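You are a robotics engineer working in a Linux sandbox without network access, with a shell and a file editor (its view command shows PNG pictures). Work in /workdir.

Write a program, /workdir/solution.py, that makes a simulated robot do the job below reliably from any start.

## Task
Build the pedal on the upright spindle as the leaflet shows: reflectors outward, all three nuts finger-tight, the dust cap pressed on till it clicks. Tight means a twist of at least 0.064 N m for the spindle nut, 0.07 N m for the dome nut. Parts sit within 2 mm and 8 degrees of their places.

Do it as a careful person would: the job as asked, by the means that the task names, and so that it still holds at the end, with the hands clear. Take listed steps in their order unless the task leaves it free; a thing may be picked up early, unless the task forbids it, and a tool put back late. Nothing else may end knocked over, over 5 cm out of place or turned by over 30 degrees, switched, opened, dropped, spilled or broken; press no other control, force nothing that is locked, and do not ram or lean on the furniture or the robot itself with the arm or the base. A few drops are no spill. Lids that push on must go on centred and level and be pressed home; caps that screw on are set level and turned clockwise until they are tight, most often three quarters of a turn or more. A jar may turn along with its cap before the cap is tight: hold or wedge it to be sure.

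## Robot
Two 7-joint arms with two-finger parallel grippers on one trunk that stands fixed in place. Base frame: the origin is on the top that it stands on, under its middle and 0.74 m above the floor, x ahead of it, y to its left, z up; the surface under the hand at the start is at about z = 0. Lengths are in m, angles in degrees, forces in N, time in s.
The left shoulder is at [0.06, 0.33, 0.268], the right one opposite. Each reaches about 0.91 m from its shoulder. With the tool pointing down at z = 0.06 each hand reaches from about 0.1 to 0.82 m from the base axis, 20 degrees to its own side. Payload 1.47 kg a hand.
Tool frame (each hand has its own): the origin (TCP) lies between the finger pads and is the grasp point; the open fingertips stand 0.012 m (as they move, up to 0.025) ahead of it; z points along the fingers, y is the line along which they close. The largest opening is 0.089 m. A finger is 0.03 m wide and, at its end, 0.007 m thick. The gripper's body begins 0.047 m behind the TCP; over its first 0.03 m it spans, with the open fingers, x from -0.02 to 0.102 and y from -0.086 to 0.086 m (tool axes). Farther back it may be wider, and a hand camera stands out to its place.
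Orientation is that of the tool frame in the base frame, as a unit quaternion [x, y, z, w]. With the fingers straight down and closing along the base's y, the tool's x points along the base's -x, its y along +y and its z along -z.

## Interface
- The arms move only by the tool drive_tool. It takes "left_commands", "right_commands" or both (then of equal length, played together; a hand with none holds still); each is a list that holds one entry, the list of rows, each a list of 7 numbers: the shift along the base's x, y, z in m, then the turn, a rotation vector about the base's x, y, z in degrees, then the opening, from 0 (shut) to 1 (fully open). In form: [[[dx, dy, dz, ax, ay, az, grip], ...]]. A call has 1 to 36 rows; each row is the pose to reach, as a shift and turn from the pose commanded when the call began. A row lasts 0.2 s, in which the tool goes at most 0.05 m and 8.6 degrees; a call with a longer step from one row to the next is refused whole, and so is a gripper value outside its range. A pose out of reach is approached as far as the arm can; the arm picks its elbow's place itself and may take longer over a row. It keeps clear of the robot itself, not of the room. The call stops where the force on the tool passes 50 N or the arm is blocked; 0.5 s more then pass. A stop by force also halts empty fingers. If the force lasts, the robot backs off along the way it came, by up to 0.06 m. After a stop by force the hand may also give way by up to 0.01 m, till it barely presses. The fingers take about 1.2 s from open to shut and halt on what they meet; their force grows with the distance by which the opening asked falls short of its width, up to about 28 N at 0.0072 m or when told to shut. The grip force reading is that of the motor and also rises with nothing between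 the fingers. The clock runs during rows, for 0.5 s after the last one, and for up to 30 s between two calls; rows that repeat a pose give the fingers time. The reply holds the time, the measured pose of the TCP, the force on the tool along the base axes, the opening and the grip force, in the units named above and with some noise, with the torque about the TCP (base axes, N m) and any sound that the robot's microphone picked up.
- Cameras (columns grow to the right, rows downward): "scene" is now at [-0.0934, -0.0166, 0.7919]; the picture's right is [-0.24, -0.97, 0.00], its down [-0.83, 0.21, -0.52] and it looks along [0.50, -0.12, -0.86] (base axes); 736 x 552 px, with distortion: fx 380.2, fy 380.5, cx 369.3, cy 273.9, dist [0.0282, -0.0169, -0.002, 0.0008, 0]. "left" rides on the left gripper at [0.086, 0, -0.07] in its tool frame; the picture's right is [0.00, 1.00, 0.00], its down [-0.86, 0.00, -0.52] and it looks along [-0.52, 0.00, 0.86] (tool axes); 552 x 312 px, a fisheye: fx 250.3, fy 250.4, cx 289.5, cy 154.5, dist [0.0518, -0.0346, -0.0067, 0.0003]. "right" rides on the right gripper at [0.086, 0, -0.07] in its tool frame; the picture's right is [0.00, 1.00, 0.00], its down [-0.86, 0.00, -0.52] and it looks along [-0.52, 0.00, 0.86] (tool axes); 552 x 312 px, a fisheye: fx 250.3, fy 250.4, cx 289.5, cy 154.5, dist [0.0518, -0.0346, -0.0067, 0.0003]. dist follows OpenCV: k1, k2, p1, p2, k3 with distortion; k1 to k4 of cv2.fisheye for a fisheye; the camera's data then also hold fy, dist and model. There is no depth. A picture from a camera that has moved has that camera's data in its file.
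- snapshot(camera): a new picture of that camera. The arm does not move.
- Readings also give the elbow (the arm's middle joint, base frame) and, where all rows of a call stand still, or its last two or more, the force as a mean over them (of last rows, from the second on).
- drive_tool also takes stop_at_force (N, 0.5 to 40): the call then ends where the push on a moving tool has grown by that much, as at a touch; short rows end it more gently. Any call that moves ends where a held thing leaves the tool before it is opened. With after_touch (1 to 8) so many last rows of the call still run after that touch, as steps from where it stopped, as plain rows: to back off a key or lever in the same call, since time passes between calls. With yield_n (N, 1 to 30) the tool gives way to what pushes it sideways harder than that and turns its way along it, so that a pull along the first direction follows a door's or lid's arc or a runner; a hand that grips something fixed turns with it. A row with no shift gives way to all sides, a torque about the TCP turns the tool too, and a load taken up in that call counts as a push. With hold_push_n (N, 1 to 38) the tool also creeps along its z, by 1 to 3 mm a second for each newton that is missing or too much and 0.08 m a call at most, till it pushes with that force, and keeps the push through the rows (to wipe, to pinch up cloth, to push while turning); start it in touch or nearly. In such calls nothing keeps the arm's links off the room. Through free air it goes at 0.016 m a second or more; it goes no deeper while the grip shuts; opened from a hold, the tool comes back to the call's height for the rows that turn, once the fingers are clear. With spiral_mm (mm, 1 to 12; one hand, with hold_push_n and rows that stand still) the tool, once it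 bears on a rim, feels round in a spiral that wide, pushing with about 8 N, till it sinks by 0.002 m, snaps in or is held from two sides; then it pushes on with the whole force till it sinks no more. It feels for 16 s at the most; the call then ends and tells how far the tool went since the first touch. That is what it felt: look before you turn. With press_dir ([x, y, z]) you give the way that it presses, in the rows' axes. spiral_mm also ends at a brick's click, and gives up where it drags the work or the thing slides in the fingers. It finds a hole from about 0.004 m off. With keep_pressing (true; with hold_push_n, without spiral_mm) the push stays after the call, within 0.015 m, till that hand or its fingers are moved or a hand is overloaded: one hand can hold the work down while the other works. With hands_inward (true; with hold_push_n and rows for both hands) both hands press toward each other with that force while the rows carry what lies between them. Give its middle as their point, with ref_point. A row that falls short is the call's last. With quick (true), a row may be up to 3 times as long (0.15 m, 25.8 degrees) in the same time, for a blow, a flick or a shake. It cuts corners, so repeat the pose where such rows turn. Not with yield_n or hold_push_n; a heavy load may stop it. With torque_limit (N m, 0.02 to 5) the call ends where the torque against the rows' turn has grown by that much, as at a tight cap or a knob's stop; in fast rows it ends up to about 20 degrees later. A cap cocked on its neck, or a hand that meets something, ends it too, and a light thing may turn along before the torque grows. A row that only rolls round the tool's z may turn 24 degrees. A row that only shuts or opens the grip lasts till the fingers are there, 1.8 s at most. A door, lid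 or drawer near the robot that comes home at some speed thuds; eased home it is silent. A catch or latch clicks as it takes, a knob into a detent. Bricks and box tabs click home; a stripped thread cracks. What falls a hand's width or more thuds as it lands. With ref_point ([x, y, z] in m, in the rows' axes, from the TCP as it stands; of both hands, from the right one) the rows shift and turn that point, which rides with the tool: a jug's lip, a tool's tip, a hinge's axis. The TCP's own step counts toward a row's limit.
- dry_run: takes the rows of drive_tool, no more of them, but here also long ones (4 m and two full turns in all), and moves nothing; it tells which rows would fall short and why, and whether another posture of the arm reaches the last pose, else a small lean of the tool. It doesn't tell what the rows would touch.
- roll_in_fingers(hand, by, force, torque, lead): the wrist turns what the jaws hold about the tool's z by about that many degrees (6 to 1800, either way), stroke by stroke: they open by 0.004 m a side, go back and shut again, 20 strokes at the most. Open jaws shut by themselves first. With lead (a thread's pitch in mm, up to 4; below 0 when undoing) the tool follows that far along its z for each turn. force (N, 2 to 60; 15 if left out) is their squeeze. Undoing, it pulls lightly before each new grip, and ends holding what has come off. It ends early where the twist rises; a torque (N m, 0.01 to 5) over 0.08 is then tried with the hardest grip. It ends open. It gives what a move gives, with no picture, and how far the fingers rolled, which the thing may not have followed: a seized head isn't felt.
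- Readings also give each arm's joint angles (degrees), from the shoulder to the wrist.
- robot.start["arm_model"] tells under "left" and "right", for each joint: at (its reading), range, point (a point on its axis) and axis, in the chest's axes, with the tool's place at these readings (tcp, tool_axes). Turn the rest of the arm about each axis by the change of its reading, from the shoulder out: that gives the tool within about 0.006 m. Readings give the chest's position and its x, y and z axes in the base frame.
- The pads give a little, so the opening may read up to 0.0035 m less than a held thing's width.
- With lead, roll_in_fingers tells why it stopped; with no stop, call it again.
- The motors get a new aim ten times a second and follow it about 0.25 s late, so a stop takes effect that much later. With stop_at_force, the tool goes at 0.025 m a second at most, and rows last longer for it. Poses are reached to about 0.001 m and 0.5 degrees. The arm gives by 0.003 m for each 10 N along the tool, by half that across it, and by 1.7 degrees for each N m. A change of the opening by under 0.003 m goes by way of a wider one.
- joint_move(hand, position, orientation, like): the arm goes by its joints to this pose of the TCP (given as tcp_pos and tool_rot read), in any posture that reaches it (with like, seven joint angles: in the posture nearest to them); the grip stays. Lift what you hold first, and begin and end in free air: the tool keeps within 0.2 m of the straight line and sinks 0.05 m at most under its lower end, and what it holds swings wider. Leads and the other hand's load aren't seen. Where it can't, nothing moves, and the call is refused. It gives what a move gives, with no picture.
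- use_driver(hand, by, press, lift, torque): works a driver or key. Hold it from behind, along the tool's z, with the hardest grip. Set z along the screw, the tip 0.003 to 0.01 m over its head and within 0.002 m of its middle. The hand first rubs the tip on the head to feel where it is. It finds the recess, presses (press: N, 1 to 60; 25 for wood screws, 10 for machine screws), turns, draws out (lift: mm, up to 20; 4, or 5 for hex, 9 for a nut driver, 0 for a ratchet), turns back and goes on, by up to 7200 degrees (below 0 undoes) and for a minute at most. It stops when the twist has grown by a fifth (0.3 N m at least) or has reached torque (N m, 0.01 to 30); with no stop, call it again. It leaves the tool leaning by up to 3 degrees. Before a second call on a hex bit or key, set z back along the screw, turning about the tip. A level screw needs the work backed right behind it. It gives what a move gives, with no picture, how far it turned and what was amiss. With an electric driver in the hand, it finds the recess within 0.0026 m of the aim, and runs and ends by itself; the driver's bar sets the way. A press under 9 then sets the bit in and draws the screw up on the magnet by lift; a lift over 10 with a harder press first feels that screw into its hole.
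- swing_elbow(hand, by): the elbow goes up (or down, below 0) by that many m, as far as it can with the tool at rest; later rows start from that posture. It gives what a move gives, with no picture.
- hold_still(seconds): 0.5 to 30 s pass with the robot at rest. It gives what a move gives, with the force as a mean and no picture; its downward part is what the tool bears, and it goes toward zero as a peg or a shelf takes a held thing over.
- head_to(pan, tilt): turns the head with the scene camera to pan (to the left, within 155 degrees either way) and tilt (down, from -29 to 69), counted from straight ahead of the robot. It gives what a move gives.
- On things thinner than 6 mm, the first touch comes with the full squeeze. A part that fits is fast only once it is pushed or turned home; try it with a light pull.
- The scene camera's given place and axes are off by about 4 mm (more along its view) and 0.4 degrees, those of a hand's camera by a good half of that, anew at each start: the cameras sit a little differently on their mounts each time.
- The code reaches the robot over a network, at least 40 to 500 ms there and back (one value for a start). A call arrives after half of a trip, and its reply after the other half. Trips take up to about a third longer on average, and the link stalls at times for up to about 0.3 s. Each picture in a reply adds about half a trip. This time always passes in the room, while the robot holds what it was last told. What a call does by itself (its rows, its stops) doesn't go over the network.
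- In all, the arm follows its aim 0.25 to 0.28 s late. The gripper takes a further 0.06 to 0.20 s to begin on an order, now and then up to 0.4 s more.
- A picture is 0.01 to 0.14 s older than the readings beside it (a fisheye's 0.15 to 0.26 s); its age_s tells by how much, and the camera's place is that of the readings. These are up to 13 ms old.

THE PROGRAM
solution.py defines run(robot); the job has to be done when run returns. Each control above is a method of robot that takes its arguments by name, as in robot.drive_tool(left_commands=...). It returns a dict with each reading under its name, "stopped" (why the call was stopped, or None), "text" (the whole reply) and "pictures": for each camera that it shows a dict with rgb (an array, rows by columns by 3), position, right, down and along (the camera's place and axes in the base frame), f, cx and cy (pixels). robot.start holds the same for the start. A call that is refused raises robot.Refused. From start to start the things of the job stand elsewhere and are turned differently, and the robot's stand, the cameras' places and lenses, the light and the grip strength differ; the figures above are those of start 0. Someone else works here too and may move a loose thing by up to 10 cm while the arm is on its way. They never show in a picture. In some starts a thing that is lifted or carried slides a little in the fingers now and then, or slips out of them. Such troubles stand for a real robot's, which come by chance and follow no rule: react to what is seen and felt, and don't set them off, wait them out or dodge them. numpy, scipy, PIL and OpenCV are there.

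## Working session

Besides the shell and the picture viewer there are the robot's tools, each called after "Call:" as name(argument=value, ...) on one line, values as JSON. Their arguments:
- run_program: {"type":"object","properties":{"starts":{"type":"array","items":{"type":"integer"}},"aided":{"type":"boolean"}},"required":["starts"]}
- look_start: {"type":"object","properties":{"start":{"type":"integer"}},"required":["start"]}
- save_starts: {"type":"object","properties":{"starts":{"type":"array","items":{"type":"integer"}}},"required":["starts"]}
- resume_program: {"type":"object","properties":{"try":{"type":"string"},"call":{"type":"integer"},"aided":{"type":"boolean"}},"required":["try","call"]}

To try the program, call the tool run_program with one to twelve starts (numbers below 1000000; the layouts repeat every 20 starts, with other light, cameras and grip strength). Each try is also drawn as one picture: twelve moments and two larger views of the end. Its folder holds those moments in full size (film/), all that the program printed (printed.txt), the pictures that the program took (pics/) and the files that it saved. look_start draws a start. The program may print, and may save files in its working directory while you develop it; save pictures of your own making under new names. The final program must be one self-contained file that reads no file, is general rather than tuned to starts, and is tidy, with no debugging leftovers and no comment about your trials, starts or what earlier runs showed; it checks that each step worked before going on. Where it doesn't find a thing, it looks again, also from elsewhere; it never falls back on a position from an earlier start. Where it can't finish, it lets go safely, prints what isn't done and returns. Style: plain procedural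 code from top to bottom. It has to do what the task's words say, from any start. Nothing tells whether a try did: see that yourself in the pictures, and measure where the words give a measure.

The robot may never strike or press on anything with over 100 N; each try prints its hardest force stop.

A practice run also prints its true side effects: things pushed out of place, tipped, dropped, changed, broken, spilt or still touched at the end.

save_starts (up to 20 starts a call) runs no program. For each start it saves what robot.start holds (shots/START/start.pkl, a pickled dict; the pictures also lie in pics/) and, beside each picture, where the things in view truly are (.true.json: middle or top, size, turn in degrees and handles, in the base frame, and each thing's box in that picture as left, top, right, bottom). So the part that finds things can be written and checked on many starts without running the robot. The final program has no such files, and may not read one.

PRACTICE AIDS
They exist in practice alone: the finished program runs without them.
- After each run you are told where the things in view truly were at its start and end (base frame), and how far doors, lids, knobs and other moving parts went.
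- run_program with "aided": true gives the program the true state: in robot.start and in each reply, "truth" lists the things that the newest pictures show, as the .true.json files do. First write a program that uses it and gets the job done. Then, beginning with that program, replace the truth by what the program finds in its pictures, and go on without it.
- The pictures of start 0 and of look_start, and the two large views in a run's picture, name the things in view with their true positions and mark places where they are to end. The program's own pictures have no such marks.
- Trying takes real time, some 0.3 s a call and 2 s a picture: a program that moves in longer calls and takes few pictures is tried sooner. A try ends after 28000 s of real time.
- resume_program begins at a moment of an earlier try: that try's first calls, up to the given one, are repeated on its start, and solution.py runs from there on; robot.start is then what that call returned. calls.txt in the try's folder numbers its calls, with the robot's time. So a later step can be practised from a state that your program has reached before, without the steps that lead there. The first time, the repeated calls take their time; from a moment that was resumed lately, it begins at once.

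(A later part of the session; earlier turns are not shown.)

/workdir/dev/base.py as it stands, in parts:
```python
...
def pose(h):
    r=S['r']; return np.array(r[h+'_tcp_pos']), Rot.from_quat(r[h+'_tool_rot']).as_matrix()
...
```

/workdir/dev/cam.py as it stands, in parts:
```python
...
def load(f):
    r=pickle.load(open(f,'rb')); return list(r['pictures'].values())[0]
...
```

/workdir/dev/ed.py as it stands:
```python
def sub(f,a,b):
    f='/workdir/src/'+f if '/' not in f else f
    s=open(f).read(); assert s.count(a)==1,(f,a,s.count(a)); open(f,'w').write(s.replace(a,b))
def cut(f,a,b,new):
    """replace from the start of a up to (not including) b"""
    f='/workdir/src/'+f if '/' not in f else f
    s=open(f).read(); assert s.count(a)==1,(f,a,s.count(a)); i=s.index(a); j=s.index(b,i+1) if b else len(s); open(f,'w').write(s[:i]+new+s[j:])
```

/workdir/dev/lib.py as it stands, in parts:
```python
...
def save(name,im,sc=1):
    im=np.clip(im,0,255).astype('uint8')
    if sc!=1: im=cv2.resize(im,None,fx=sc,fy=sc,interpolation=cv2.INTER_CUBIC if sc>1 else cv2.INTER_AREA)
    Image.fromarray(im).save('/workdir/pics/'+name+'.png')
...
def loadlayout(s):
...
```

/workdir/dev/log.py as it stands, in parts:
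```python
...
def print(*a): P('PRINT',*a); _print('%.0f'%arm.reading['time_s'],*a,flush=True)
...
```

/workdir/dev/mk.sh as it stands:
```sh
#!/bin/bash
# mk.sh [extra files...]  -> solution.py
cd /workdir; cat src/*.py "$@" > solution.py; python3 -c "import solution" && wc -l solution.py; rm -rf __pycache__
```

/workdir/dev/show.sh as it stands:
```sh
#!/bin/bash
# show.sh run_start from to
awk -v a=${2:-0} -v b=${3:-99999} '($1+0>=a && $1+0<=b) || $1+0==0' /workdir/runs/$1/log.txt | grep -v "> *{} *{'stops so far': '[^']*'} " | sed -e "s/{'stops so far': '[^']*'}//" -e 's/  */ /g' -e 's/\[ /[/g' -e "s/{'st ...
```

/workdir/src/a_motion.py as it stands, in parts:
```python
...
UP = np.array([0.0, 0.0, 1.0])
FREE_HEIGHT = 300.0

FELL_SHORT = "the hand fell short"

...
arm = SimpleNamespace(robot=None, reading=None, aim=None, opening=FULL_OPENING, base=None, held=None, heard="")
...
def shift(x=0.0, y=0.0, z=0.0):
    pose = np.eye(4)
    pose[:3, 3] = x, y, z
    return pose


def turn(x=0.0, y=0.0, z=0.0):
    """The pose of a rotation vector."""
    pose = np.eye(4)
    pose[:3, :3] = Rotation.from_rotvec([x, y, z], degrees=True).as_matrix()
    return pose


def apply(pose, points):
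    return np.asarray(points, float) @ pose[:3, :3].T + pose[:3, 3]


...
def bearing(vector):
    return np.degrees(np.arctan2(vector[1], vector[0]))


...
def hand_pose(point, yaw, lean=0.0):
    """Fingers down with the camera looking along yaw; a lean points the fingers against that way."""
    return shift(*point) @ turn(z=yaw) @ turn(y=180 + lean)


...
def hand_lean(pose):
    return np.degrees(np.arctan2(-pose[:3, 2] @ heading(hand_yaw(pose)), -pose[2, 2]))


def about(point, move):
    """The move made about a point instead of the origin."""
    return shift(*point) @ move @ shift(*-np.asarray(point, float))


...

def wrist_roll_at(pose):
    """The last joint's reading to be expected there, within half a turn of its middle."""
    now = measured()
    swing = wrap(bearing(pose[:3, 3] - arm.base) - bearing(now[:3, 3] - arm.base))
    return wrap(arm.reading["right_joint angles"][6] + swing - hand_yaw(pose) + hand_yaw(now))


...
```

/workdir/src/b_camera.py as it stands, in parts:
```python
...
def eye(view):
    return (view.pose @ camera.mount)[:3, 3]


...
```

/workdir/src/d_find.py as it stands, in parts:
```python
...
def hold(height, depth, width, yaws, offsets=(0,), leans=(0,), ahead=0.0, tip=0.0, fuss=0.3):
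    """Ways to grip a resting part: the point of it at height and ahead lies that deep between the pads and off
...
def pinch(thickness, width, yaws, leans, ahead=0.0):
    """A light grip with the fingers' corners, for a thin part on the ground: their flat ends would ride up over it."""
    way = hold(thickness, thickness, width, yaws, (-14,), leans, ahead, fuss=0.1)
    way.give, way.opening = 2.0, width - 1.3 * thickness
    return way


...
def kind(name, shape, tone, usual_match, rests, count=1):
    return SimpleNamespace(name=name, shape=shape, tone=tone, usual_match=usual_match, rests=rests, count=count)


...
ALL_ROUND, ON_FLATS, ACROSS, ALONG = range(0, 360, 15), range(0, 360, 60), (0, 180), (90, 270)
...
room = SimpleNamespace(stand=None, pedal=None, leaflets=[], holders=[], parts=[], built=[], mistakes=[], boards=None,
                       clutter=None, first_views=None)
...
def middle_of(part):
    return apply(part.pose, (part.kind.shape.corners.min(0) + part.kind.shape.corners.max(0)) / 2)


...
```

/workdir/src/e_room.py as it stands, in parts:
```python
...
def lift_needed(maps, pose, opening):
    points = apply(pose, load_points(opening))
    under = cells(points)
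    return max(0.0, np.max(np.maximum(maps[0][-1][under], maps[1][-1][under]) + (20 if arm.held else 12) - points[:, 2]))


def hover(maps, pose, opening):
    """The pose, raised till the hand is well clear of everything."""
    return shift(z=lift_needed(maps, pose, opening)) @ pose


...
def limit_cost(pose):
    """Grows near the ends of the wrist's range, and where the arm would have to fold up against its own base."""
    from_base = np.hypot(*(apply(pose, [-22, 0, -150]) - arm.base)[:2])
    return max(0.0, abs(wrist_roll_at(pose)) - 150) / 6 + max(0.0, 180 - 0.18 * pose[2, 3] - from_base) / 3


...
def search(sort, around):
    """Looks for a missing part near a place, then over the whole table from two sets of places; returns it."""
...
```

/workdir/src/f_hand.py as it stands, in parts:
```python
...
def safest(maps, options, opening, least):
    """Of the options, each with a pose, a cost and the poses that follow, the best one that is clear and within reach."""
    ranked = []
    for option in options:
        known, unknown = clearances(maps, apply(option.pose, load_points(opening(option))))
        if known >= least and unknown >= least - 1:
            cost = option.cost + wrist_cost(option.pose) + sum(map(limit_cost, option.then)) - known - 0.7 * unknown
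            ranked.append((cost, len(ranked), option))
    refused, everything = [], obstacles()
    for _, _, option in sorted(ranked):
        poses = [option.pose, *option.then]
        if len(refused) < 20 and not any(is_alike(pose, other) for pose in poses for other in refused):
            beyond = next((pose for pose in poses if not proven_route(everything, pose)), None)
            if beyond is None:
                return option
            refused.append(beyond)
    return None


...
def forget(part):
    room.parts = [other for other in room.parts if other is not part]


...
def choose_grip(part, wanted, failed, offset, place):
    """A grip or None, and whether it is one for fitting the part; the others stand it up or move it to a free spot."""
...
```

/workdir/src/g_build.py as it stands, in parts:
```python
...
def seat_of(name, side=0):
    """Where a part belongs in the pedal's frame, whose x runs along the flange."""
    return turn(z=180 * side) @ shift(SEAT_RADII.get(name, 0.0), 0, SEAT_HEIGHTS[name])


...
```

```bash
cd /workdir && dev/mk.sh && python3 -c "
from PIL import Image; import numpy as np
Image.fromarray(np.hstack([np.array(Image.open('runs/044_start105/%s.png'%n)) for n in 'ab'])).save('pics/pv.png')"; for a in "023_start15 1145 1165" "031_start5 672 697" "031_start7 1100 1121" "035_start13 630 650" "039_start13 1050 1070"; do echo; dev/show.sh $a 170; done
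```

```text
2398 solution.py

1152.6 close dome nut views 131 [501.8 -58.8 6.5] yaw 46 tilt 0 match 1.26 tb [0.2 -0.2 0.5] yaw 104.0 tilt 0
1152.6 grip yaw -14 lean 0 point [-8. 0. 21.5] roll -88 clear [6, 6]
1158.8 > {} {'the right forearm leant on something, up to 5 N': ''} z 49.9 side [-7.4 2. ] F [0.4, -0.2, 0.0] T [-0.03, 0.0, 0.0] gap 20.8 
1162.8 > f5 {'the right forearm leant on something, up to 4 N': ''} z 29.7 side [0.3 -0.4] F [-0.2, -0.3, -0.3] T [0.01, 0.01, 0.02] gap 20.8 

 675.0 > f2.5 row 9 z 64.3 side [-0.6 0.2] F [-0.4, -0.7, 0.9] T [-0.02, -0.03, 0.01] gap 24.0 foot [365.1 -114.1 0.1] tb [-0. 0. -0.1] yaw -180.0 tilt 0
 683.5 > {} {'the right forearm leant on something, up to 8 N': ''} z 122.6 side [0.4 0. ] F [-0.8, 0.5, 0.9] T [0.03, -0.04, 0.01] gap 33.2 
 684.3 > {} {'the right forearm leant on something, up to 8 N': ''} z 122.6 side [0. 0.] F [-0.2, -1.3, 0.0] T [0.0, 0.02, 0.03] gap 33.2 
 687.2 > {} {'the right forearm leant on something, up to 35 N': '', 'hardest press of base, trunk or arm so far': '35 N'} z 121.6 side [-0.8 0.4] F [0.0, 1.0, -0.2] T [0
 688.0 > {} {'hardest press of base, trunk or arm so far': '35 N'} z 121.6 side [0.1 -0.1] F [-0.3, 0.9, -1.2] T [0.0, 0.0, -0.03] gap 33.2 
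 688.0 close tread views 82 n 3 [365.7 -113.7 31. ] yaw -180 tilt 0 match 1.09 tb [0.3 -0.3 0. ] yaw -180.0 tilt 0
 688.0 dry: row 24, 25, 26, 27, 28 (row 24: joint 2, 7 at its end (1 is at the shoulder); short by 0.001 m and 108.0 degrees; another posture 
 688.0 dry: row 25, 26, 27, 28, 29 (row 25: joint 7 at its end (1 is at the shoulder); short by 0.0 m and 104.0 degrees; another posture of th
 688.0 grip yaw 0 lean 0 point [0. 0. 13.9] roll -91 clear [3, 6]
 690.1 > {} {'hardest press of base, trunk or arm so far': '35 N'} z 121.6 side [0. 0.] F [-0.4, 0.3, 0.0] T [-0.02, 0.0, 0.0] gap 33.2 
 691.8 > {} {'hardest press of base, trunk or arm so far': '35 N'} z 98.4 side [0.3 0.1] F [0.2, 0.0, 0.2] T [-0.01, -0.01, 0.0] gap 33.2 
 692.6 > {} {'hardest press of base, trunk or arm so far': '35 N'} z 98.6 side [0. 0.1] F [0.7, -0.3, -0.4] T [0.04, 0.02, 0.0] gap 33.2 
 693.6 > {} {'hardest press of base, trunk or arm so far': '35 N'} z 98.6 side [0.2 -0.2] F [0.4, 0.2, 0.8] T [-0.01, -0.02, -0.02] gap 33.2 
 695.6 > f5 {'the right forearm leant on something, up to 5 N': '', 'hardest press of base, trunk or arm so far': '35 N'} z 68.4 side [0. -0.2] F [0.8, 0.2, 0.4] T [-0.01
 696.4 > {} {'hardest press of base, trunk or arm so far': '35 N'} z 66.1 side [0.1 0.2] F [-0.1, -0.5, 0.2] T [-0.02, -0.02, -0.03] gap 33.2 

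1105.5 close dome nut views 141 n 6 [472. -384.6 6.5] yaw 11 tilt 0 match 0.90 tb [-0. -0.4 0.5] yaw 134.0 tilt 0
1105.5 grip None
1105.5 grip yaw -79 lean -0 point [-7. 0. 18.6] roll -57 clear [3, 1]
1119.4 > f5 row 32 (right hand): the arm was blocked (forearm on something outside); the commanded pos {'the right forearm leant on something, up to 58 N': '', 'hardest p
1120.1 > {} {'the right forearm leant on something, up to 15 N': '', 'hardest press of base, trunk or arm so far': '57 N', 'stops so far': 1} z 95.1 side [-1.9 0.1] F [-1
1120.1 TROUBLE a finger met something beside the dome nut
1120.1 PRINT Trying again: a finger met something beside the dome nut.

 631.5 TROUBLE a finger met something beside the barrel
 631.5 PRINT Trying again: a finger met something beside the barrel.
 636.3 > swing_elbow {'by': 0.3} z 188.5 side [0.6 0. ] F [-0.1, -0.4, 0.2] T [0.02, 0.03, -0.02] gap 71.6 
 642.5 > {} {'the right forearm leant on something, up to 4 N': ''} z 182.0 side [32.3 13.5] F [0.1, 0.6, -0.2] T [-0.06, -0.01, 0.02] gap 71.6 
 644.0 > swing_elbow {'by': 0.3} z 182.5 side [0. 0.] F [0.3, -0.4, 0.0] T [0.02, -0.03, -0.03] gap 71.6 
 middle = middle + 0.1 * side_force()
 ~~~~~~~~~~^^
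 File "solution.py", line 1820, in side_force
 drive([arm.aim] * 3)
 ~~~~~^^^^^^^^^^^^^^^
 File "solution.py", line 2302, in drive
 r=_drive2(poses,openings,**k)
 File "solution.py", line 2281, in drive
 was=arm.opening; r=_drive(poses,openings,**k)
 ~~~~~~^^^^^^^^^^^^^^^^^^^^
 File "solution.py", line 175, in drive
 arm.reading = ask("drive_tool", right_commands=[rows], **options)
 ~~~^^^^^^^^^^^^^^^^^^^^^^^^^^^^^^^^^^^^^^^^^^^^^^^^
 File "solution.py", line 101, in ask
 reply = getattr(arm.robot, control)(**arguments)
 File "solution.py", line 2239, in f
 if time.time()-D.t0>D.cap: raise SystemError('dev time cap')
 ^^^^^^^^^^^^^^^^^^^^^^^^^^^^^^^^^
SystemError: dev time cap


1058.0 close tread views 115 n 3 [131.2 -153.9 12. ] yaw -92 L tilt 0 match 1.26 tb [-0.2 -0.1 0. ] yaw -93.0 tilt 90
1058.0 grip yaw -180 lean 50 point [-3. 0. 14.9] roll 90 clear [6, 6]
1063.7 > {} {'the right forearm leant on something, up to 5 N': ''} z 138.5 side [-28.8 1.1] F [0.3, 0.6, 0.3] T [-0.02, -0.01, -0.01] gap 33.6 
1065.2 > swing_elbow {'by': 0.3} z 138.5 side [0.5 -0.4] F [1.1, -0.9, 0.0] T [0.03, 0.02, 0.01] gap 33.6 
 ~~~~~~~~~~~~~~~~^^^^^^^^^^^^^^^^^^^^^^^^^^^^^^^^
 File "solution.py", line 2209, in tighten_dome_nut
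 drive(poses, [16] * (len(poses) - 1) + [0])
 ~~~~~^^^^^^^^^^^^^^^^^^^^^^^^^^^^^^^^^^^^^^
 File "solution.py", line 2411, in drive
 r=_drive2(poses,openings,**k)
 File "solution.py", line 2389, in drive
 was=arm.opening; r=_drive(poses,openings,**k)
 ~~~~~~^^^^^^^^^^^^^^^^^^^^
 File "solution.py", line 180, in drive
 arm.reading = ask("drive_tool", right_commands=[rows], **options)
 ~~~^^^^^^^^^^^^^^^^^^^^^^^^^^^^^^^^^^^^^^^^^^^^^^^^
 File "solution.py", line 106, in ask
 reply = getattr(arm.robot, control)(**arguments)
 File "solution.py", line 2347, in f
 if time.time()-D.t0>D.cap: raise SystemError('dev time cap')
 ^^^^^^^^^^^^^^^^^^^^^^^^^^^^^^^^^
SystemError: dev time cap
```

View /workdir/pics/pv.png

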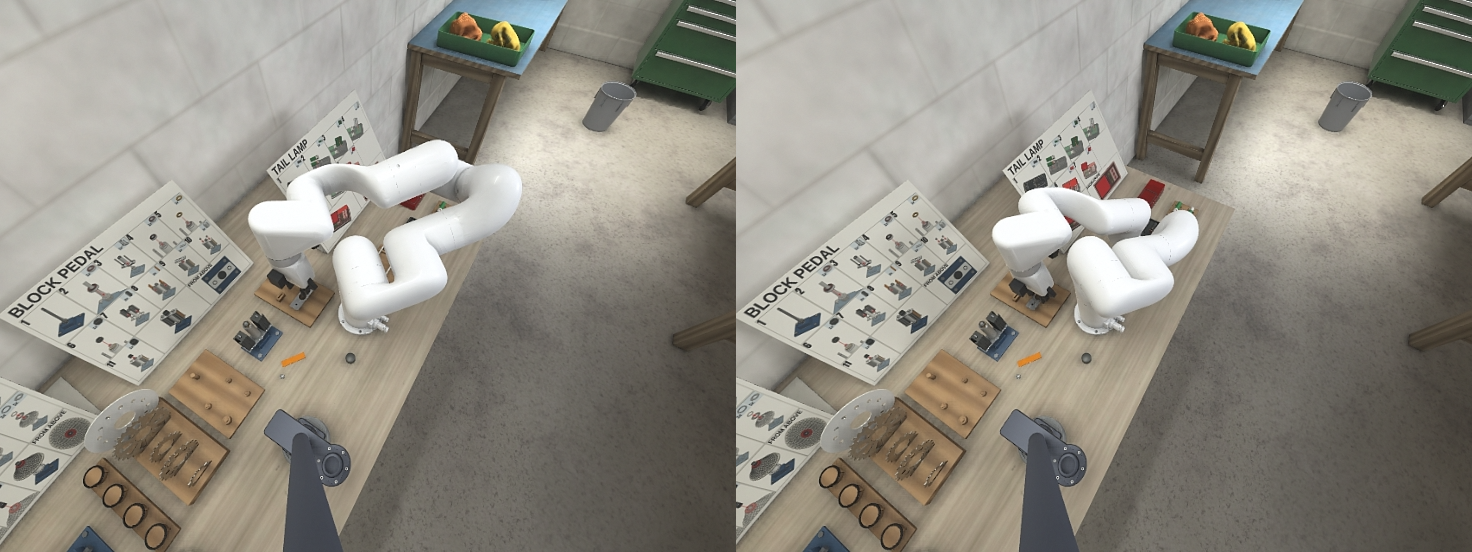

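```bash
cd /workdir && export OMP_NUM_THREADS=1 && cat > dev/t105.py <<'E'
exec(open('/workdir/dev/lib.py').read())
import re
S=np.array([60,-330,268.])
def DT(pose):
    P=apply(pose,[0,0,-246.6])-S; z=pose[:3,2]; al=P@z; r=np.linalg.norm(P-al*z); D=np.hypot(al,r-76)
    if D>=134: return D,0
    c=(r*r+76*76-(134**2-al*al))/(2*r*76); lat=r*np.sqrt(max(0,1-c*c))
    return D,np.degrees(np.arcsin(min(1,lat/124)))
if __name__=='__main__':
  for z in (93,78,48): print(z,DT(hand_pose([224,-285,z],90)))
  for run in sorted(glob.glob('runs/041_*')+glob.glob('runs/037_*')):
    log=[(float(l.split()[0]),l) for l in open(run+'/log.txt') if re.match(r' *\d+\.\d ',l)]
    out=[]; mx=0
    for f in sorted(glob.glob(run+'/view*.pkl')):
        d=pickle.load(open(f,'rb')); mx=max(mx,DT(d['tool'])[1]); lf=d['leaflets']
        if d['stack'][-1:]==['pick'] and not d['held']:
            nx=next((l for t,l in log if t>=d['time']-0.06 and ('shut gap' in l or 'TROUBLE' in l)),'')
            nm=[l for t,l in log if t<d['time'] and ' close ' in l][-1].split()[2]
            p=d['tool'].copy(); p[2,3]=float(re.search(r'z (\S+)',nx)[1]) if 'shut' in nx else p[2,3]-35
            D,T=DT(p)
            if D<138: out.append('%s r%d l%d D%d T%d%s'%(nm,np.hypot(*(p[:2,3]-S[:2])),hand_lean(p),D,T,'' if 'shut' in nx else ' FAIL'))
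    print(run[5:],'maxview %d'%mx,[tuple(int(x) for x in q[:2,3]) for q in lf if q[1,3]<-500],'; '.join(out))
E
python3 dev/t105.py; sed -n 125,205p src/c_shapes.py
```

```text
93 (np.float64(118.21240827240514), np.float64(46.99784305845372))
78 (np.float64(109.77783687776781), np.float64(60.7450267957485))
48 (np.float64(97.7505676175939), np.float64(90.0))
037_start11 maxview 67 [(350, -662)] end r159 l14 D112 T59; end r218 l10 D137 T0
037_start12 maxview 70 [(352, -712)] reflector r207 l45 D111 T63; dome r182 l0 D107 T70
037_start13 maxview 22 [(252, -663)] barrel r191 l0 D127 T31
037_start14 maxview 75 [(349, -612)] tread r172 l0 D107 T66; dome r178 l0 D103 T80
037_start17 maxview 60 [(354, -709)] dust r109 l-14 D98 T78
037_start18 maxview 65 [(304, -662)] end r180 l0 D105 T74; dome r169 l-15 D136 T0; dome r209 l0 D132 T15
037_start19 maxview 62 [(350, -761)] tread r195 l0 D127 T31; tread r193 l0 D125 T37; dome r184 l0 D107 T69; dust r128 l-15 D121 T44
037_start8 maxview 0 [(351, -660)] 
041_start104 maxview 81 [(352, -712)] end r164 l9 D97 T90; dome r207 l0 D131 T18; dome r207 l0 D132 T16
041_start105 maxview 85 [(252, -660)] tread r131 l-15 D127 T29; tread r202 l0 D127 T32; end r170 l0 D94 T90 FAIL; end r170 l0 D95 T90 FAIL; end r168 l10 D106 T72; dust r132 l-15 D125 T35
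041_start106 maxview 77 [(302, -660)] barrel r183 l0 D120 T45; dome r159 l15 D117 T51; dome r200 l0 D124 T39
041_start107 maxview 74 [(304, -660)] tread r168 l-15 D137 T0; tread r200 l0 D132 T15; end r167 l9 D96 T90; dome r210 l0 D134 T0
041_start108 maxview 0 [(353, -662)] 
041_start109 maxview 66 [(350, -913)] large r173 l0 D101 T81; barrel r161 l0 D105 T63 FAIL; small r145 l12 D107 T65; spindle r203 l0 D129 T26; dust r226 l-14 D109 T66
041_start110 maxview 81 [] end r169 l0 D93 T90 FAIL; end r169 l-14 D123 T41
041_start111 maxview 31 [(351, -661)] 
041_start112 maxview 68 [(353, -712)] dome r182 l0 D106 T73
041_start113 maxview 69 [(253, -662)] barrel r184 l0 D121 T43; tread r183 l0 D114 T56 FAIL; end r161 l9 D99 T90
# ---------------------------------------------------------------- fitting shapes to pictures

def seen_edges(view, shape, pose, blockers=()):
    """The shape's edge samples that the view can show: their numbers, pixels, normals and whether on the outline."""
    camera_point = apply(inverse(pose), eye(view))
    points, along, first, second = shape.edges.transpose(1, 0, 2)
    facing = [((camera_point - points) * normal).sum(1) > 0 for normal in (first, second)]
    bend = (first * second).sum(1)
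    outline = facing[0] != facing[1]
    numbers = np.flatnonzero(outline | (facing[0] & facing[1] & ((bend < 0.6) | (bend > 0.99995))))
    numbers = numbers[~hidden_by(shape.solids, points[numbers], camera_point)]
    placed = apply(pose, points[numbers])
    pixels = project(view, placed)
    way = project(view, apply(pose, points[numbers] + 0.1 * along[numbers])) - pixels
    normals = way[:, ::-1] * [1, -1] / (np.linalg.norm(way, axis=1, keepdims=True) + 1e-9)
    keep = (sample(view.open_sight, pixels) > 0.99) & ~hidden_by(blockers, placed, eye(view))
    return numbers[keep], pixels[keep], normals[keep], outline[numbers[keep]]


def nearest_edges(view, pixels, normals, reach):
    """How far along each normal the clearest edge within reach lies, and its contrast."""
    steps = np.arange(-reach - 1, reach + 1.01, 0.25)
    lines = pixels[:, None] + normals[:, None] * steps[:, None]
    beside = 0.8 * normals[:, None, ::-1] * [1, -1]
    profile = sum(sample(view.light, lines + k * beside, cv2.INTER_CUBIC) for k in (-1, 0, 1)) / 3
    gain = 68 / (np.abs(profile[..., 0]).mean(1, keepdims=True) + 0.02) ** 0.55
    slope, steps = np.linalg.norm(profile[:, 4:] - profile[:, :-4], axis=2) * gain, steps[3:-3]
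    before, here, after = slope[:, :-2], slope[:, 1:-1], slope[:, 2:]
    peaks = here * (here >= before) * (here >= after)
    best = np.arange(len(pixels)), (peaks * np.exp(-(steps / reach) ** 2)).argmax(1)
    bend = np.minimum(before[best] - 2 * here[best] + after[best], -1e-6)
    return steps[best[1]] + 0.125 * np.clip((before[best] - after[best]) / bend, -2, 2), peaks[best]


def fit(views, shape, placed, spreads, reaches=(4, 2.5, 1.5, 1.2), blockers=()):
    """The pose placed(*values) whose edges meet the pictures' edges; spreads tell how far values may be from zero."""
    values = np.zeros(len(spreads))
    for reach in reaches:
        pose, found = placed(*values), []
        for view in views:
            numbers, pixels, normals, outline = seen_edges(view, shape, pose, blockers)
            if len(numbers) > 3:
                offsets, contrast = nearest_edges(view, pixels, normals, reach)
                weights = np.sqrt(np.clip(contrast - 2.5, 0, 20) / 20) * np.where(outline, 1.0, 0.6)
                found.append((view, shape.edges[numbers, 0], pixels + normals * offsets[:, None], normals * weights[:, None]))
        if not found:
            break

        def misses(trial):
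            pose = placed(*trial)
            return np.concatenate([((project(view, apply(pose, points)) - targets) * normals).sum(1)
                                   for view, points, targets, normals in found])

        now = misses(values)
        slopes = np.array([(misses(values + 0.01 * unit) - now) / 0.01 for unit in np.eye(len(values))]).T
        prior, change = (0.5 / np.array(spreads)) ** 2, np.zeros(len(values))
        for _ in range(15):
            trusted = slopes.T / (1 + ((now + slopes @ change) / max(0.3, reach / 5)) ** 2)
            change = -np.linalg.solve(trusted @ slopes + np.diag(prior), trusted @ now + prior * values)
        values = values + change
    return placed(*values)


def edge_match(views, shape, pose, moves=np.zeros((1, 3)), blockers=()):
    """How well the pictures' edges follow the shape's, from about 0 to 1, with the pose shifted by each of the moves."""
    total, count = np.zeros(len(moves)), 8.0
    for view in views:
        numbers, pixels, normals, outline = seen_edges(view, shape, pose, blockers)
        if len(numbers) > 3:
            points = apply(pose, shape.edges[numbers, 0])
            weights = np.where(outline, 1.0, 0.5)
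            doubled = np.c_[normals[:, 0] ** 2 - normals[:, 1] ** 2, 2 * normals[:, 0] * normals[:, 1]]
            if np.abs(moves).max() < 6:
                slopes = project(view, points + np.eye(3)[:, None]) - pixels
                moved = np.float32(moves) @ np.float32(slopes).reshape(3, -1) + np.float32(pixels).ravel()
            else:
                moved = project(view, points + moves[:, None])
            grain = sample(view.grain, moved.reshape(-1, 2)).reshape(len(moves), -1)
            total += grain @ np.float32(doubled * weights[:, None]).ravel()
            count += weights.sum()
    return total / count
```

```bash
cd /workdir && sed -n 1,112p src/d_find.py; grep -n "LEAFLET" src/c_shapes.py; cat dev/mock.py | cut -c1-220 | head -70
```

```text
# ---------------------------------------------------------------- the parts

# A tone is what sets a part off from the wood, as weights of lightness, warmth and greenness, and the
# lowest and highest that these three can be on the part.
BLACK = (-1.6, 0, 0), (-2.0, -0.3, -0.03), (-0.3, 0.05, 0.03)
GUNMETAL = (-1.6, 0, 0), (-1.0, -0.2, -0.03), (-0.3, 0.3, 0.03)
STEEL = (0, -6, 0), (-0.45, -0.3, -0.035), (0.5, 0.1, 0.02)
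RED_SEAL = (0, 0, -12), (-0.5, -0.1, -0.13), (0.2, 0.3, -0.03)
BRASS = (0, 0, 9), (-0.4, 0.2, 0.04), (0.3, 0.7, 0.2)
AMBER = (0, 2.2, 0), (-0.7, 0.4, -0.03), (0.2, 1.6, 0.2)


def hold(height, depth, width, yaws, offsets=(0,), leans=(0,), ahead=0.0, tip=0.0, fuss=0.3):
    """Ways to grip a resting part: the point of it at height and ahead lies that deep between the pads and off
    their middle by an offset.

    tip is the change of lean that stands a fallen part up; fuss is the cost of each degree off the first lean.
    The hand may be raised by give, and shuts to the opening.
    """
    return SimpleNamespace(height=height, depth=depth, width=width, yaws=yaws, offsets=offsets, leans=leans,
                           ahead=ahead, tip=tip, fuss=fuss, give=depth - 2, opening=0.0)


def any_hold(height, depth, width, yaws):
    return hold(height, depth, width, yaws, (0, -7, 7, -12, 12), (0, -15, 15, -30, 30, 45), fuss=0.07)


def pinch(thickness, width, yaws, leans, ahead=0.0):
    """A light grip with the fingers' corners, for a thin part on the ground: their flat ends would ride up over it."""
    way = hold(thickness, thickness, width, yaws, (-14,), leans, ahead, fuss=0.1)
    way.give, way.opening = 2.0, width - 1.3 * thickness
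    return way


def rest(pose, height, footprint, period, holds, spare_holds=(), holder=None):
    """One way for a part to rest: its pose on the ground, and the height and size of the section that is looked for.

    period is the turn after which it looks the same (0 if round). holds are for fitting it or standing it up,
    spare_holds only for moving it to a free place. holder is the height of its foot on its own holder.
    """
    spare_holds = [*spare_holds, *(any_hold(way.height, way.depth, way.width, way.yaws) for way in holds[:1])]
    return SimpleNamespace(pose=pose, height=height, footprint=footprint, period=period, holds=holds,
                           spare_holds=spare_holds, holder=holder)


def lying(length, height, roll=0.0, slope=0.0):
    """On its side, with its top toward x."""
    return shift(z=height) @ turn(y=90 + slope) @ shift(z=-length / 2) @ turn(z=roll)


def on_edge(thickness, height, width, roll=0.0):
    """A ring or nut that stands on its rim."""
    return rest(lying(thickness, height / 2, roll), height / 2, (10, 10), 180,
                [hold(height / 2, 4, width, ACROSS, (-11,), tip=42)])


def kind(name, shape, tone, usual_match, rests, count=1):
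    return SimpleNamespace(name=name, shape=shape, tone=tone, usual_match=usual_match, rests=rests, count=count)


UPRIGHT = np.eye(4)
ALL_ROUND, ON_FLATS, ACROSS, ALONG = range(0, 360, 15), range(0, 360, 60), (0, 180), (90, 270)
SLIGHT_LEANS, LEANS = (0, -12, 12), (0, -15, 15)
KINDS = {entry.name: entry for entry in [
    kind("end plate", END_PLATE, STEEL, 0.8, [
        rest(UPRIGHT, 2.5, (86, 29), 180, [hold(2.5, 7.5, 29, ACROSS), pinch(2.5, 29, ACROSS, (10,))],
             [pinch(2.5, 29, ACROSS, (10, 20, 30), ahead) for ahead in (-25, 0, 25)], holder=18),
        rest(shift(0, 1.25, 14.5) @ turn(x=90), 20, (86, 6), 180, [])]),
    kind("barrel", BARREL, STEEL, 0.55, [
        rest(UPRIGHT, 10.5, (86, 29), 180, [hold(68, 17, 21, ACROSS)]),
        rest(lying(83.5, 12.7, 90, 3.1), 19, (83, 21), 360,
             [hold(12, 7, 63, (0,), (-8,), (50, 45, 55), ahead=12, tip=-93.1),
              hold(12, 7, 63, (180,), (8,), (-38,), ahead=-12, tip=93.1)], [any_hold(12, 6, 21, ACROSS)]),
        rest(lying(83.5, 37.2, 0, 9.3), 38, (83, 21), 360,
             [hold(35, 14, 21, (0,), leans=(50, 45, 55), ahead=14, tip=-99.3),
              hold(35, 14, 21, (180,), leans=(-42,), ahead=-14, tip=99.3)])]),
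    kind("tread", TREAD, BLACK, 0.55, [
        rest(UPRIGHT, 45, (24, 24), 360, [hold(52, 11, 24, ACROSS, leans=LEANS)], [any_hold(52, 11, 24, ALONG)]),
        rest(lying(62, 12), 14, (62, 24), 180, [hold(15, 10, 24, ACROSS, (-3,), (50, 45, 55), ahead=18, tip=-90)],
             [any_hold(15, 10, 62, ALONG)])], count=2),
    kind("dust cap", DUST_CAP, BLACK, 0.75, [
        rest(UPRIGHT, 10, (22, 22), 0, [hold(13, 6.5, 25, ALL_ROUND, leans=LEANS)]),
        rest(lying(19.5, 12.5), 12, (21, 21), 360, [hold(12.5, 6, 25, (0,), (-6,), (48,), tip=-75),
                                                    hold(12.5, 6, 25, (180,), (-6,), (-20,), tip=72)]),
        rest(CAP_UPSIDE_DOWN, 10, (22, 22), 0, [hold(11, 6, 25, ALL_ROUND, (-6,), (-15,), tip=65)])]),
    kind("reflector", REFLECTOR, AMBER, 0.42, [
        rest(UPRIGHT, 40, (6, 16), 180, [hold(54, 7, 3, ALONG)], holder=10),
        rest(lying(61, 1.5), 3, (61, 16), 180, [hold(1.5, 8, 16, ACROSS, (-8,), (45, 38, 52, 32), 22)],
             [pinch(3, 16, ACROSS, (10, 20, 30, 45), ahead) for ahead in (0, -20, 20)], holder=LEDGE_TOP),
        rest(lying(61, 8, 90), 10, (61, 6), 180, [hold(12, 6, 3, ACROSS, (-8,), (45,), 24)])], count=2),
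    kind("small bearing", SMALL_BEARING, RED_SEAL, 0.45, [
        rest(UPRIGHT, 5, (14, 14), 0, [hold(5, 6, 16, ALL_ROUND, leans=SLIGHT_LEANS)], holder=22),
        on_edge(5, 16, 16)]),
    kind("large bearing", LARGE_BEARING, RED_SEAL, 0.37, [
        rest(UPRIGHT, 6, (19, 19), 0, [hold(6, 7.5, 22, ALL_ROUND, leans=SLIGHT_LEANS)], holder=22),
        on_edge(6, 22, 22)]),
    kind("washer", WASHER, BRASS, 0.52, [
        rest(UPRIGHT, 2, (13, 13), 0, [hold(1.8, 6, 15, ALL_ROUND, leans=SLIGHT_LEANS),
                                       pinch(1.8, 15, ALL_ROUND, (30, 20))], holder=22)]),
    kind("spindle nut", SPINDLE_NUT, GUNMETAL, 0.53, [
        rest(UPRIGHT, 5, (13, 13), 60, [hold(6, 5, 13, ON_FLATS)], [any_hold(6, 4, 14, ALL_ROUND)], holder=22),
        on_edge(6.5, 13, 15, 30)]),
    kind("dome nut", DOME_NUT, STEEL, 0.32, [
        rest(UPRIGHT, 8, (10, 10), 60, [hold(6, 3.5, 11, range(30, 360, 60))], [any_hold(8.8, 6.3, 12, ALL_ROUND)]),
        rest(lying(13, 5.5), 7, (10, 10), 360, [hold(6, 3.5, 12.7, (0,), (-12,), (55,), tip=-63),
                                                    hold(6, 4, 12.7, (180,), (-12,), tip=58)],
             [any_hold(6, 3.5, 12.7, ACROSS)])], count=2)]}

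# parts are those found on the table; built are those on the spindle, whose seats are in the frame of the pedal.
# mistakes are finds that a closer look did not bear out.
91:LEAFLET = make_shape([np.array([(x, y, z) for x, z in ((0, 0), (134, 265), (193, 0)) for y in (-210, 210)], float)],
93:LEAFLET.edges = LEAFLET.edges[LEAFLET.edges[:, 0, 0] < 0.506 * LEAFLET.edges[:, 0, 2] + 1]
# control-flow smoke test: kinematic robot, vision stubbed
import sys,os,glob,pickle
os.makedirs('/tmp/mock',exist_ok=True); os.chdir('/tmp/mock')
exec(open('/workdir/solution.py').read().replace('def run(robot):','def run(robot):',1))
d=pickle.load(open('/workdir/runs/018_start0/view021.pkl','rb')); S0=pickle.load(open('/workdir/shots/0/start.pkl','rb'))
def mk(x): k=KINDS[x['kind']]; return SimpleNamespace(kind=k,rest=k.rests[0],pose=x['pose'] if not x['rest'] else shift(*x['pose'][:2,3]),match=1)
class R:
    Refused=RuntimeError
    def __init__(s):
        s.start=S0; s.T=shift(*np.array(S0['right_tcp_pos'])*1000)@turn(y=180); s.o=89; s.t=0; s.n=0; s.tight=0; s.told=89
    def rep(s,stop=None,**k):
        s.n+=1; s.t+=1
        return {**S0,'time_s':s.t,'stopped':stop,'right_tcp_pos':s.T[:3,3]/1000,'right_tool_rot':Rotation.from_matrix(s.T[:3,:3]).as_quat(),'right_opening':s.o/1000,'right_mean force':[0,0,0],'truth':d['truth'],**k}
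    def drive_tool(s,right_commands=None,**k):
        if not right_commands: return s.rep()
        rows=np.array(right_commands[0]); assert 1<=len(rows)<=36
        prev=np.zeros(7)
        for r in rows:
            a=np.linalg.norm(turn_between(turn(*prev[3:6]),turn(*r[3:6])))
            assert np.linalg.norm(r[:3]-prev[:3])<=0.05*(3 if k.get('quick') else 1) and a<=8.6*(3 if k.get('quick') else 1),(r,prev); prev=r
        r=rows[-1]; p=s.T[:3,3]+r[:3]*1000; s.T=turn(*r[3:6])@s.T; s.T[:3,3]=p
        o=r[6]*89; pre=max(rows[:,6]*89) or s.told
        s.o=o if o>0 else s.o if pre==0 else 11 if round(pre) in (16,17) else max(pre-FINGER_ROOM,0); s.told=o
        if 'torque_limit' in k:
            s.tight+=1
            if s.tight%22 in(0,21):
                s.T=s.T@turn(z=-rows[-1][5]*-1*0)  ; p=s.T[:3,3].copy(); s.T=turn(*-r[3:6]*0.9)@s.T; s.T[:3,3]=p
                return s.rep('the torque grew',right_wrist_torque=[0,0,0.12])
        return s.rep(**({'heard':'snap'} if k.get('hold_push_n',0)>15 else {}))
    def dry_run(s,**k): assert len(k['right_commands'][0])<=36; return {}
    def hold_still(s,**k): return s.rep()
    def swing_elbow(s,**k): return s.rep()
    def snapshot(s,camera):
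        c=s.T@inverse(d['tool'])@shift(*np.array(d['pic']['position'])*1000); A=s.T[:3,:3]@d['tool'][:3,:3].T
        return s.rep(pictures={'right':{**d['pic'],'position':c[:3,3]/1000,**{k:A@d['pic'][k] for k in('right','down','along')}}})
    def roll_in_fingers(s,**k): s.o=21; s.T[2,3]-=8; return s.rep('the twist at the wrist rose to the torque asked for',**{'fingers rolled':900})
def survey():
    camera.table_colour=d['table']; room.stand=room.pedal=d['stand']; room.leaflets=d['leaflets']; room.parts=[mk(x) for x in d['parts']]
    room.boards,room.clutter=pickle.load(open('/workdir/runs/018_start0/maps.pkl','rb'))
_fit=fit
def fit(views,shape,placed,spreads,*a,**k): return placed(*np.zeros(len(spreads)))
def edge_match(views,shape,pose,moves=np.zeros((1,3)),blockers=()):
    return 0.7-0.01*np.linalg.norm(moves,axis=1)
def examine(views,sort,way,spot,angle,reach=5,slides=0):
    p=min([p for p in room.parts if p.kind is sort],key=lambda p:np.linalg.norm(middle_of(p)[:2]-spot))
    return SimpleNamespace(kind=sort,rest=way,pose=p.pose,match=1.0*(way is sort.rests[0]))
def tone_shown(*a): return 1
def examine_freely(*a): return []
_go=gauge_on
def gauge_on(*a):
    with suppress(NoWayIn): _go(*a)
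_pd=push_down
def push_down(*a): _pd(*a); return 0
def develop(view): view.open_sight=np.ones(view.rgb.shape[:2],np.float32)
r=R()
if len(sys.argv)>1:
    import cProfile,pstats; cProfile.run('run(r)','/tmp/prof'); pstats.Stats('/tmp/prof').sort_stats('cumtime').print_stats(28)
else: run(r)
print('calls',r.n)
```

```bash
cd /workdir && sed -n 60,120p dev/lib.py | cut -c1-260; python3 -c "
import pickle
for s in range(20):
    d=pickle.load(open(f'shots/{s}/start.pkl','rb'));print(d['chest position'],d['arm_model']['right']['point'][0],end=' ')"
```

```text
np.set_printoptions(linewidth=220,suppress=True,precision=2)
def loadstate(run,n):
    global proven_route
    v=loadview(run,n); arm.aim=v.tool; arm.opening=v.opening
    f=[f for f in sorted(glob.glob(f'/workdir/runs/{run}/maps*.pkl')) if int(f[-7:-4])<=n][-1]
    room.boards,room.clutter=pickle.load(open(f,'rb'))
    room.holders=[]
    for peg,p in v.d.get('holders',[]):
        own=[q for q in room.parts if np.linalg.norm(q.pose[:2,3]-p[:2,3])<3]
        room.holders.append((holder_shape(peg,p),p,own[0] if own else 0))
    arm.reading={'right_tcp_pos':v.tool[:3,3]/1000,'right_tool_rot':Rotation.from_matrix(v.tool[:3,:3]).as_quat(),'right_joint angles':[0]*7,'right_opening':v.opening/1000}
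    proven_route=lambda *a:True
    return v
def nearpart(x,y): return min(room.parts,key=lambda p:np.linalg.norm(middle_of(p)[:2]-(x,y)))
def showmaps(p,r=60):
    m=obstacles(p); c=cells(middle_of(p)); sl=np.s_[c[0]-r:c[0]+r,c[1]-r:c[1]+r]
    return [cv2.resize(np.sqrt(h[sl][::-1,::-1])*22,(360,360),interpolation=0) for h in (m[0][0],m[1][0])]
def loadlayout(s):
    global proven_route
    d=pickle.load(open(f'/workdir/data/state{s}.pkl','rb'))
    room.parts=[mkpart(p) for p in d['parts']]; room.built=[]; room.boards,room.clutter=d['boards'],d['clutter']; room.stand=room.pedal=d['stand']; room.leaflets=d['leaflets']
    room.holders=[]; arm.base=np.array([60.,-330,0]); arm.held=None
    for peg,p in d['holders']:
        own=[q for q in room.parts if np.linalg.norm(q.pose[:2,3]-p[:2,3])<3]
        room.holders.append((holder_shape(peg,p),p,own[0] if own else 0))
    T=hand_pose([350,-300,300],0); arm.aim=T; arm.opening=89
    arm.reading={'right_tcp_pos':T[:3,3]/1000,'right_tool_rot':Rotation.from_matrix(T[:3,:3]).as_quat(),'right_joint angles':[0,0,0,0,0,0,-175+wrap(bearing(T[:3,3]-arm.base))*0],'right_opening':0.089}
    proven_route=lambda *a:True

def holder_shape(peg,p):
    if isinstance(peg,str): return HOLDERS.get(peg,PEG)
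    return PEG if peg else HOLDERS['reflector']
[-0.0001, -0.0001, 0.2678] [0.06, -0.33, 0.0] [0.0, 0.0001, 0.268] [0.06, -0.33, 0.0] [-0.0002, 0.0002, 0.268] [0.06, -0.33, 0.0] [0.0001, -0.0, 0.268] [0.06, -0.33, 0.0] [-0.0001, 0.0001, 0.2679] [0.06, -0.33, 0.0] [-0.0, -0.0001, 0.268] [0.06, -0.33, 0.0] [-0.0001, 0.0, 0.268] [0.06, -0.33, 0.0] [-0.0001, -0.0001, 0.268] [0.06, -0.33, 0.0] [0.0, -0.0001, 0.268] [0.06, -0.33, 0.0] [-0.0001, 0.0, 0.268] [0.06, -0.33, 0.0] [0.0002, 0.0, 0.2678] [0.06, -0.33, 0.0] [-0.0, -0.0, 0.268] [0.06, -0.33, 0.0] [-0.0001, 0.0001, 0.2679] [0.06, -0.33, 0.0] [0.0001, 0.0001, 0.268] [0.06, -0.33, 0.0] [0.0, -0.0, 0.2679] [0.06, -0.33, 0.0] [-0.0, -0.0001, 0.268] [0.06, -0.33, 0.0] [0.0, 0.0001, 0.2678] [0.06, -0.33, 0.0] [-0.0, 0.0, 0.2681] [0.06, -0.33, 0.0] [-0.0001, 0.0002, 0.2677] [0.06, -0.33, 0.0] [-0.0001, -0.0, 0.268] [0.06, -0.33, 0.0] 
```

```bash
cd /workdir && export OMP_NUM_THREADS=1 && cat > dev/fk.py <<'E'
M=pickle.load(open('/workdir/shots/0/start.pkl','rb'))['arm_model']['right']
PT=np.array(M['point'])*1000+[0,0,268]; AX=np.array(M['axis']); AT=np.array(M['at'])
T0=shift(*np.array(M['tcp'])*1000+[0,0,268]); T0[:3,:3]=np.array(M['tool_axes']).T
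def fk(q):
    T=np.eye(4); pts=[]
    for p,a,d in zip(PT,AX,np.array(q)-AT):
        pts.append(apply(T,p)); T=T@about(p,turn(*a/np.linalg.norm(a)*d))
    return T@T0,pts
def ik(pose,side):
    b=bearing(apply(pose,[0,0,-240])-[60,-330,0])
    def f(x):
        T,_=fk([*x[:3],181,*x[3:],0]); return np.r_[T[:3,3]-pose[:3,3],200*(T[:3,2]-pose[:3,2])]
    r=least_squares(f,[b-35*side,-78,45*side,45*side,76],max_nfev=30)
    q=[*r.x[:3],181,*r.x[3:],0]
    return q,fk(q)[1][3],np.sqrt(2*r.cost)
S=np.array([60,-330,268.])
def DT(pose):
    P=apply(pose,[0,0,-246.6])-S; z=pose[:3,2]; al=P@z; r=np.linalg.norm(P-al*z); D=np.hypot(al,r-76)
    if D>=134: return D,0
    c=(r*r+76*76-(134**2-al*al))/(2*r*76); lat=r*np.sqrt(max(0,1-c*c))
    return D,np.degrees(np.arcsin(min(1,lat/124)))
E
cat > dev/t106.py <<'E'
exec(open('/workdir/dev/lib.py').read()); exec(open('/workdir/dev/fk.py').read())
for z,yaw,lean in [(30,90,0),(70,90,0),(120,90,0),(40,90,10),(40,90,30),(30,0,15),(30,0,30),(30,180,15),(30,180,45)]:
    line=''
    for want in (125,120,115,110,105,100):
        rs=[r for r in range(420,60,-1) if DT(hand_pose([60+r,-330,z],yaw,lean))[0]<want]
        if not rs: continue
        p=hand_pose([60+rs[0],-330,z],yaw,lean)
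        line+=' | D%d r%d T%d'%(want,rs[0],DT(p)[1])
        for side in (-1,1):
            q,e,c=ik(p,side); line+=' %d%s'%(e[2],'?' if c>1 else '')
    print(z,yaw,lean,line)
E
time python3 dev/t106.py
```

```text
30 90 0  | D125 r200 T39 537 537 | D120 r195 T49 523 523 | D115 r190 T58 1 1 | D110 r185 T67 466 467 | D105 r180 T76 63 62 | D100 r175 T90 212 212
70 90 0  | D125 r191 T37 478 478 | D120 r185 T47 443 443 | D115 r180 T55 404 405 | D110 r174 T62 343 344 | D105 r169 T68 277 278 | D100 r163 T75 180 181
120 90 0  | D125 r152 T33 340 340 | D120 r144 T39 291 291 | D115 r135 T44 237 237 | D110 r124 T46 177 178 | D105 r112 T46 126 126 | D100 r92 T42 74 74
40 90 10  | D125 r195 T38 537 508 | D120 r189 T49 521 480 | D115 r184 T57 499 448 | D110 r179 T65 464 401 | D105 r174 T74 401 327 | D100 r168 T90 178 104
40 90 30  | D125 r153 T37 547 459 | D120 r146 T47 537 422 | D115 r139 T54 516 378 | D110 r131 T62 475 315 | D105 r124 T68 419 248 | D100 r116 T75 330 161
30 0 15  | D125 r132 T39 510 510 | D120 r127 T48 482 482 | D115 r122 T56 445 445 | D110 r117 T63 393 394 | D105 r112 T70 322 323 | D100 r107 T77 223 225
30 0 30  | D125 r66 T37 506 507 | D120 r61 T45 475 475
30 180 15  | D125 r260 T38 24 24 | D120 r255 T47 51 50 | D115 r250 T55 87 87 | D110 r245 T62 138 137 | D105 r240 T70 209 208 | D100 r235 T77 308 307
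30 180 45  | D125 r271 T10 370 369 | D120 r253 T0 561? 561? | D115 r235 T0 414? 414? | D110 r230 T0 359? 359? | D105 r225 T0 350? 350? | D100 r220 T0 359? 359?
real	0m2.053s
user	0m1.989s
sys	0m0.040s
```

```bash
cd /workdir && export OMP_NUM_THREADS=1 && cat > /tmp/e1.py <<'E'
exec(open('/workdir/dev/ed.py').read())
sub('a_motion.py','''FREE_HEIGHT = 300.0
''','''FREE_HEIGHT = 300.0
SHOULDER_HEIGHT, WRIST_BEHIND, WRIST_ASIDE, TIGHTEST_FOLD = 268.0, 246.6, 76.0, 134.0
''')
sub('a_motion.py','''def wrist_roll_at(pose):''','''def overfold(pose):
    """How much nearer to the shoulder the wrist would be than the elbow allows, which then swings out and down."""
    shoulder = (arm.base + SHOULDER_HEIGHT * UP - pose[:3, 3]) @ pose[:3, :3]
    return max(0.0, TIGHTEST_FOLD - np.hypot(np.hypot(*shoulder[:2]) - WRIST_ASIDE, shoulder[2] + WRIST_BEHIND))


def wrist_roll_at(pose):''')
sub('e_room.py','''    return max(0.0, np.max(np.maximum(maps[0][-1][under], maps[1][-1][under]) + (20 if arm.held else 12) - points[:, 2]))
''','''    lift = max(0.0, np.max(np.maximum(maps[0][-1][under], maps[1][-1][under]) + (20 if arm.held else 12) - points[:, 2]))
    while overfold(shift(z=lift) @ pose) > 12:
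        lift += 3
    return lift
''')
sub('e_room.py','''"""The pose, raised till the hand is well clear of everything."""''','''"""The pose, raised till the hand and the elbow are well clear of everything."""''')
sub('e_room.py','''    return max(0.0, abs(wrist_roll_at(pose)) - 150) / 6 + max(0.0, 180 - 0.18 * pose[2, 3] - from_base) / 3
''','''    return (max(0.0, abs(wrist_roll_at(pose)) - 150) / 6 + max(0.0, 180 - 0.18 * pose[2, 3] - from_base) / 3
            + overfold(pose) / 5)
''')
sub('f_hand.py','''        if known >= least and unknown >= least - 1:
''','''        if known >= least and unknown >= least - 1 and max(map(overfold, [option.pose, *option.then])) < 25:
''')
sub('d_find.py','''[hold(2.5, 7.5, 29, ACROSS), pinch(2.5, 29, ACROSS, (10,))],''','''[hold(2.5, 7.5, 29, ACROSS, leans=(0, 15, 25)), pinch(2.5, 29, ACROSS, (10,))],''')
E
python3 /tmp/e1.py; cat > dev/t107.py <<'E'
exec(open('/workdir/dev/lib.py').read())
for s in range(20):
    loadlayout(s); line=''
    order=['large bearing','barrel','small bearing','washer','spindle nut','tread','tread','reflector','reflector','end plate','dome nut','dome nut','dust cap']
    for k,name in enumerate(order):
        p=next((p for p in room.parts if p.kind.name==name),None)
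        if p is None: line+=' NO '+name; continue
        g,ready=choose_grip(p,True,[],8 if name=='dome nut' else 0,None)
        r=np.hypot(*(middle_of(p)-arm.base)[:2])
        if g is None: line+=' | %s r%d NONE'%(name,r)
        elif r<225 or not ready: line+=' | %s r%d l%d o%d%s%s'%(name[:6],r,round(hand_lean(g.pose)),overfold(g.pose),'' if ready else ' TIP' if g.tip else ' SPARE',' pinch' if g.opening else '')
        forget(p); room.built.append(SimpleNamespace(kind=p.kind,seat=seat_of(name,int(k and order[k-1]==name)))); room.pedal=room.stand@turn(z=90)
    print(s,line,flush=True)
E
time python3 dev/t107.py
```

```text
0 
1  | dome n r118 l45 o0 SPARE | dust c r218 l0 o0
2  | tread r130 l-30 o0 SPARE | end pl r220 l0 o0 | dome n r140 l-30 o0 SPARE | dome nut r252 NONE
3  | dome nut r423 NONE | dust c r251 l-30 o0 SPARE
4  | tread r420 l-15 o0 SPARE | reflec r221 l0 o0 | end pl r168 l25 o0 | dome nut r200 NONE | dome n r333 l-15 o0 SPARE
5  | tread r128 l15 o8 | reflec r220 l0 o0 | end pl r172 l15 o6 | dome n r264 l-15 o0 SPARE | dust c r130 l-15 o7
6  | barrel r184 l0 o12 | tread r301 l0 o0 SPARE | tread r164 l-15 o0 | dome n r159 l30 o0 SPARE | dome nut r196 NONE
7  | barrel r204 l0 o0 | tread r170 l-15 o0 SPARE | reflec r223 l0 o0 | end pl r167 l25 o1 | dome n r415 l0 o0 SPARE | dome nut r227 NONE
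8  | tread r429 l0 o0 SPARE
9  | large  r172 l12 o0 | barrel r162 l-15 o0 SPARE | small  r144 l-12 o3 | washer r224 l0 o0 | spindl r203 l0 o3 | dust c r228 l45 o0 SPARE
10  | large  r389 l-15 o0 SPARE | spindl r348 l-15 o0 SPARE | tread r140 l30 o0 SPARE | reflec r214 l0 o0 | end pl r168 l15 o6 | dome nut r247 NONE
11  | tread r273 l0 o0 SPARE | reflec r217 l0 o0 | reflec r209 l0 o0 | end pl r157 l25 o0 | dome n r421 l-15 o0 SPARE | dome nut r337 NONE
12  | tread r136 l-30 o0 SPARE | dome n r183 l0 o19 | dome nut r238 NONE
13  | barrel r177 l0 o18 | tread r349 l0 o0 SPARE | reflec r216 l0 o0 | end pl r166 l15 o14 | dome n r352 l-15 o0 SPARE
14  | barrel r219 l0 o0 | tread r172 l15 o0 | dome n r339 l0 o0 SPARE | dome n r175 l15 o0 SPARE | dust c r439 l-15 o0 SPARE
15  | tread r350 l-30 o0 SPARE | end pl r182 l15 o8 | dome nut r517 NONE | dome nut r512 NONE
16  | barrel r343 l45 o0 SPARE | tread r201 l0 o0 | tread r259 l-30 o0 SPARE
17  | tread r119 l-30 o0 SPARE | tread r324 l0 o0 SPARE | dome n r413 l0 o0 SPARE | dust c r106 l-30 o0 SPARE
18  | tread r359 l0 o0 SPARE | reflec r223 l0 o0 | end pl r181 l15 o0 | dome n r344 l0 o0 SPARE | dome n r168 l-15 o0 SPARE
19  | tread r195 l0 o6 | tread r192 l0 o9 | dome n r183 l0 o19 | dust c r124 l-15 o12
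real	0m29.036s
user	0m26.071s
sys	0m2.835s
```

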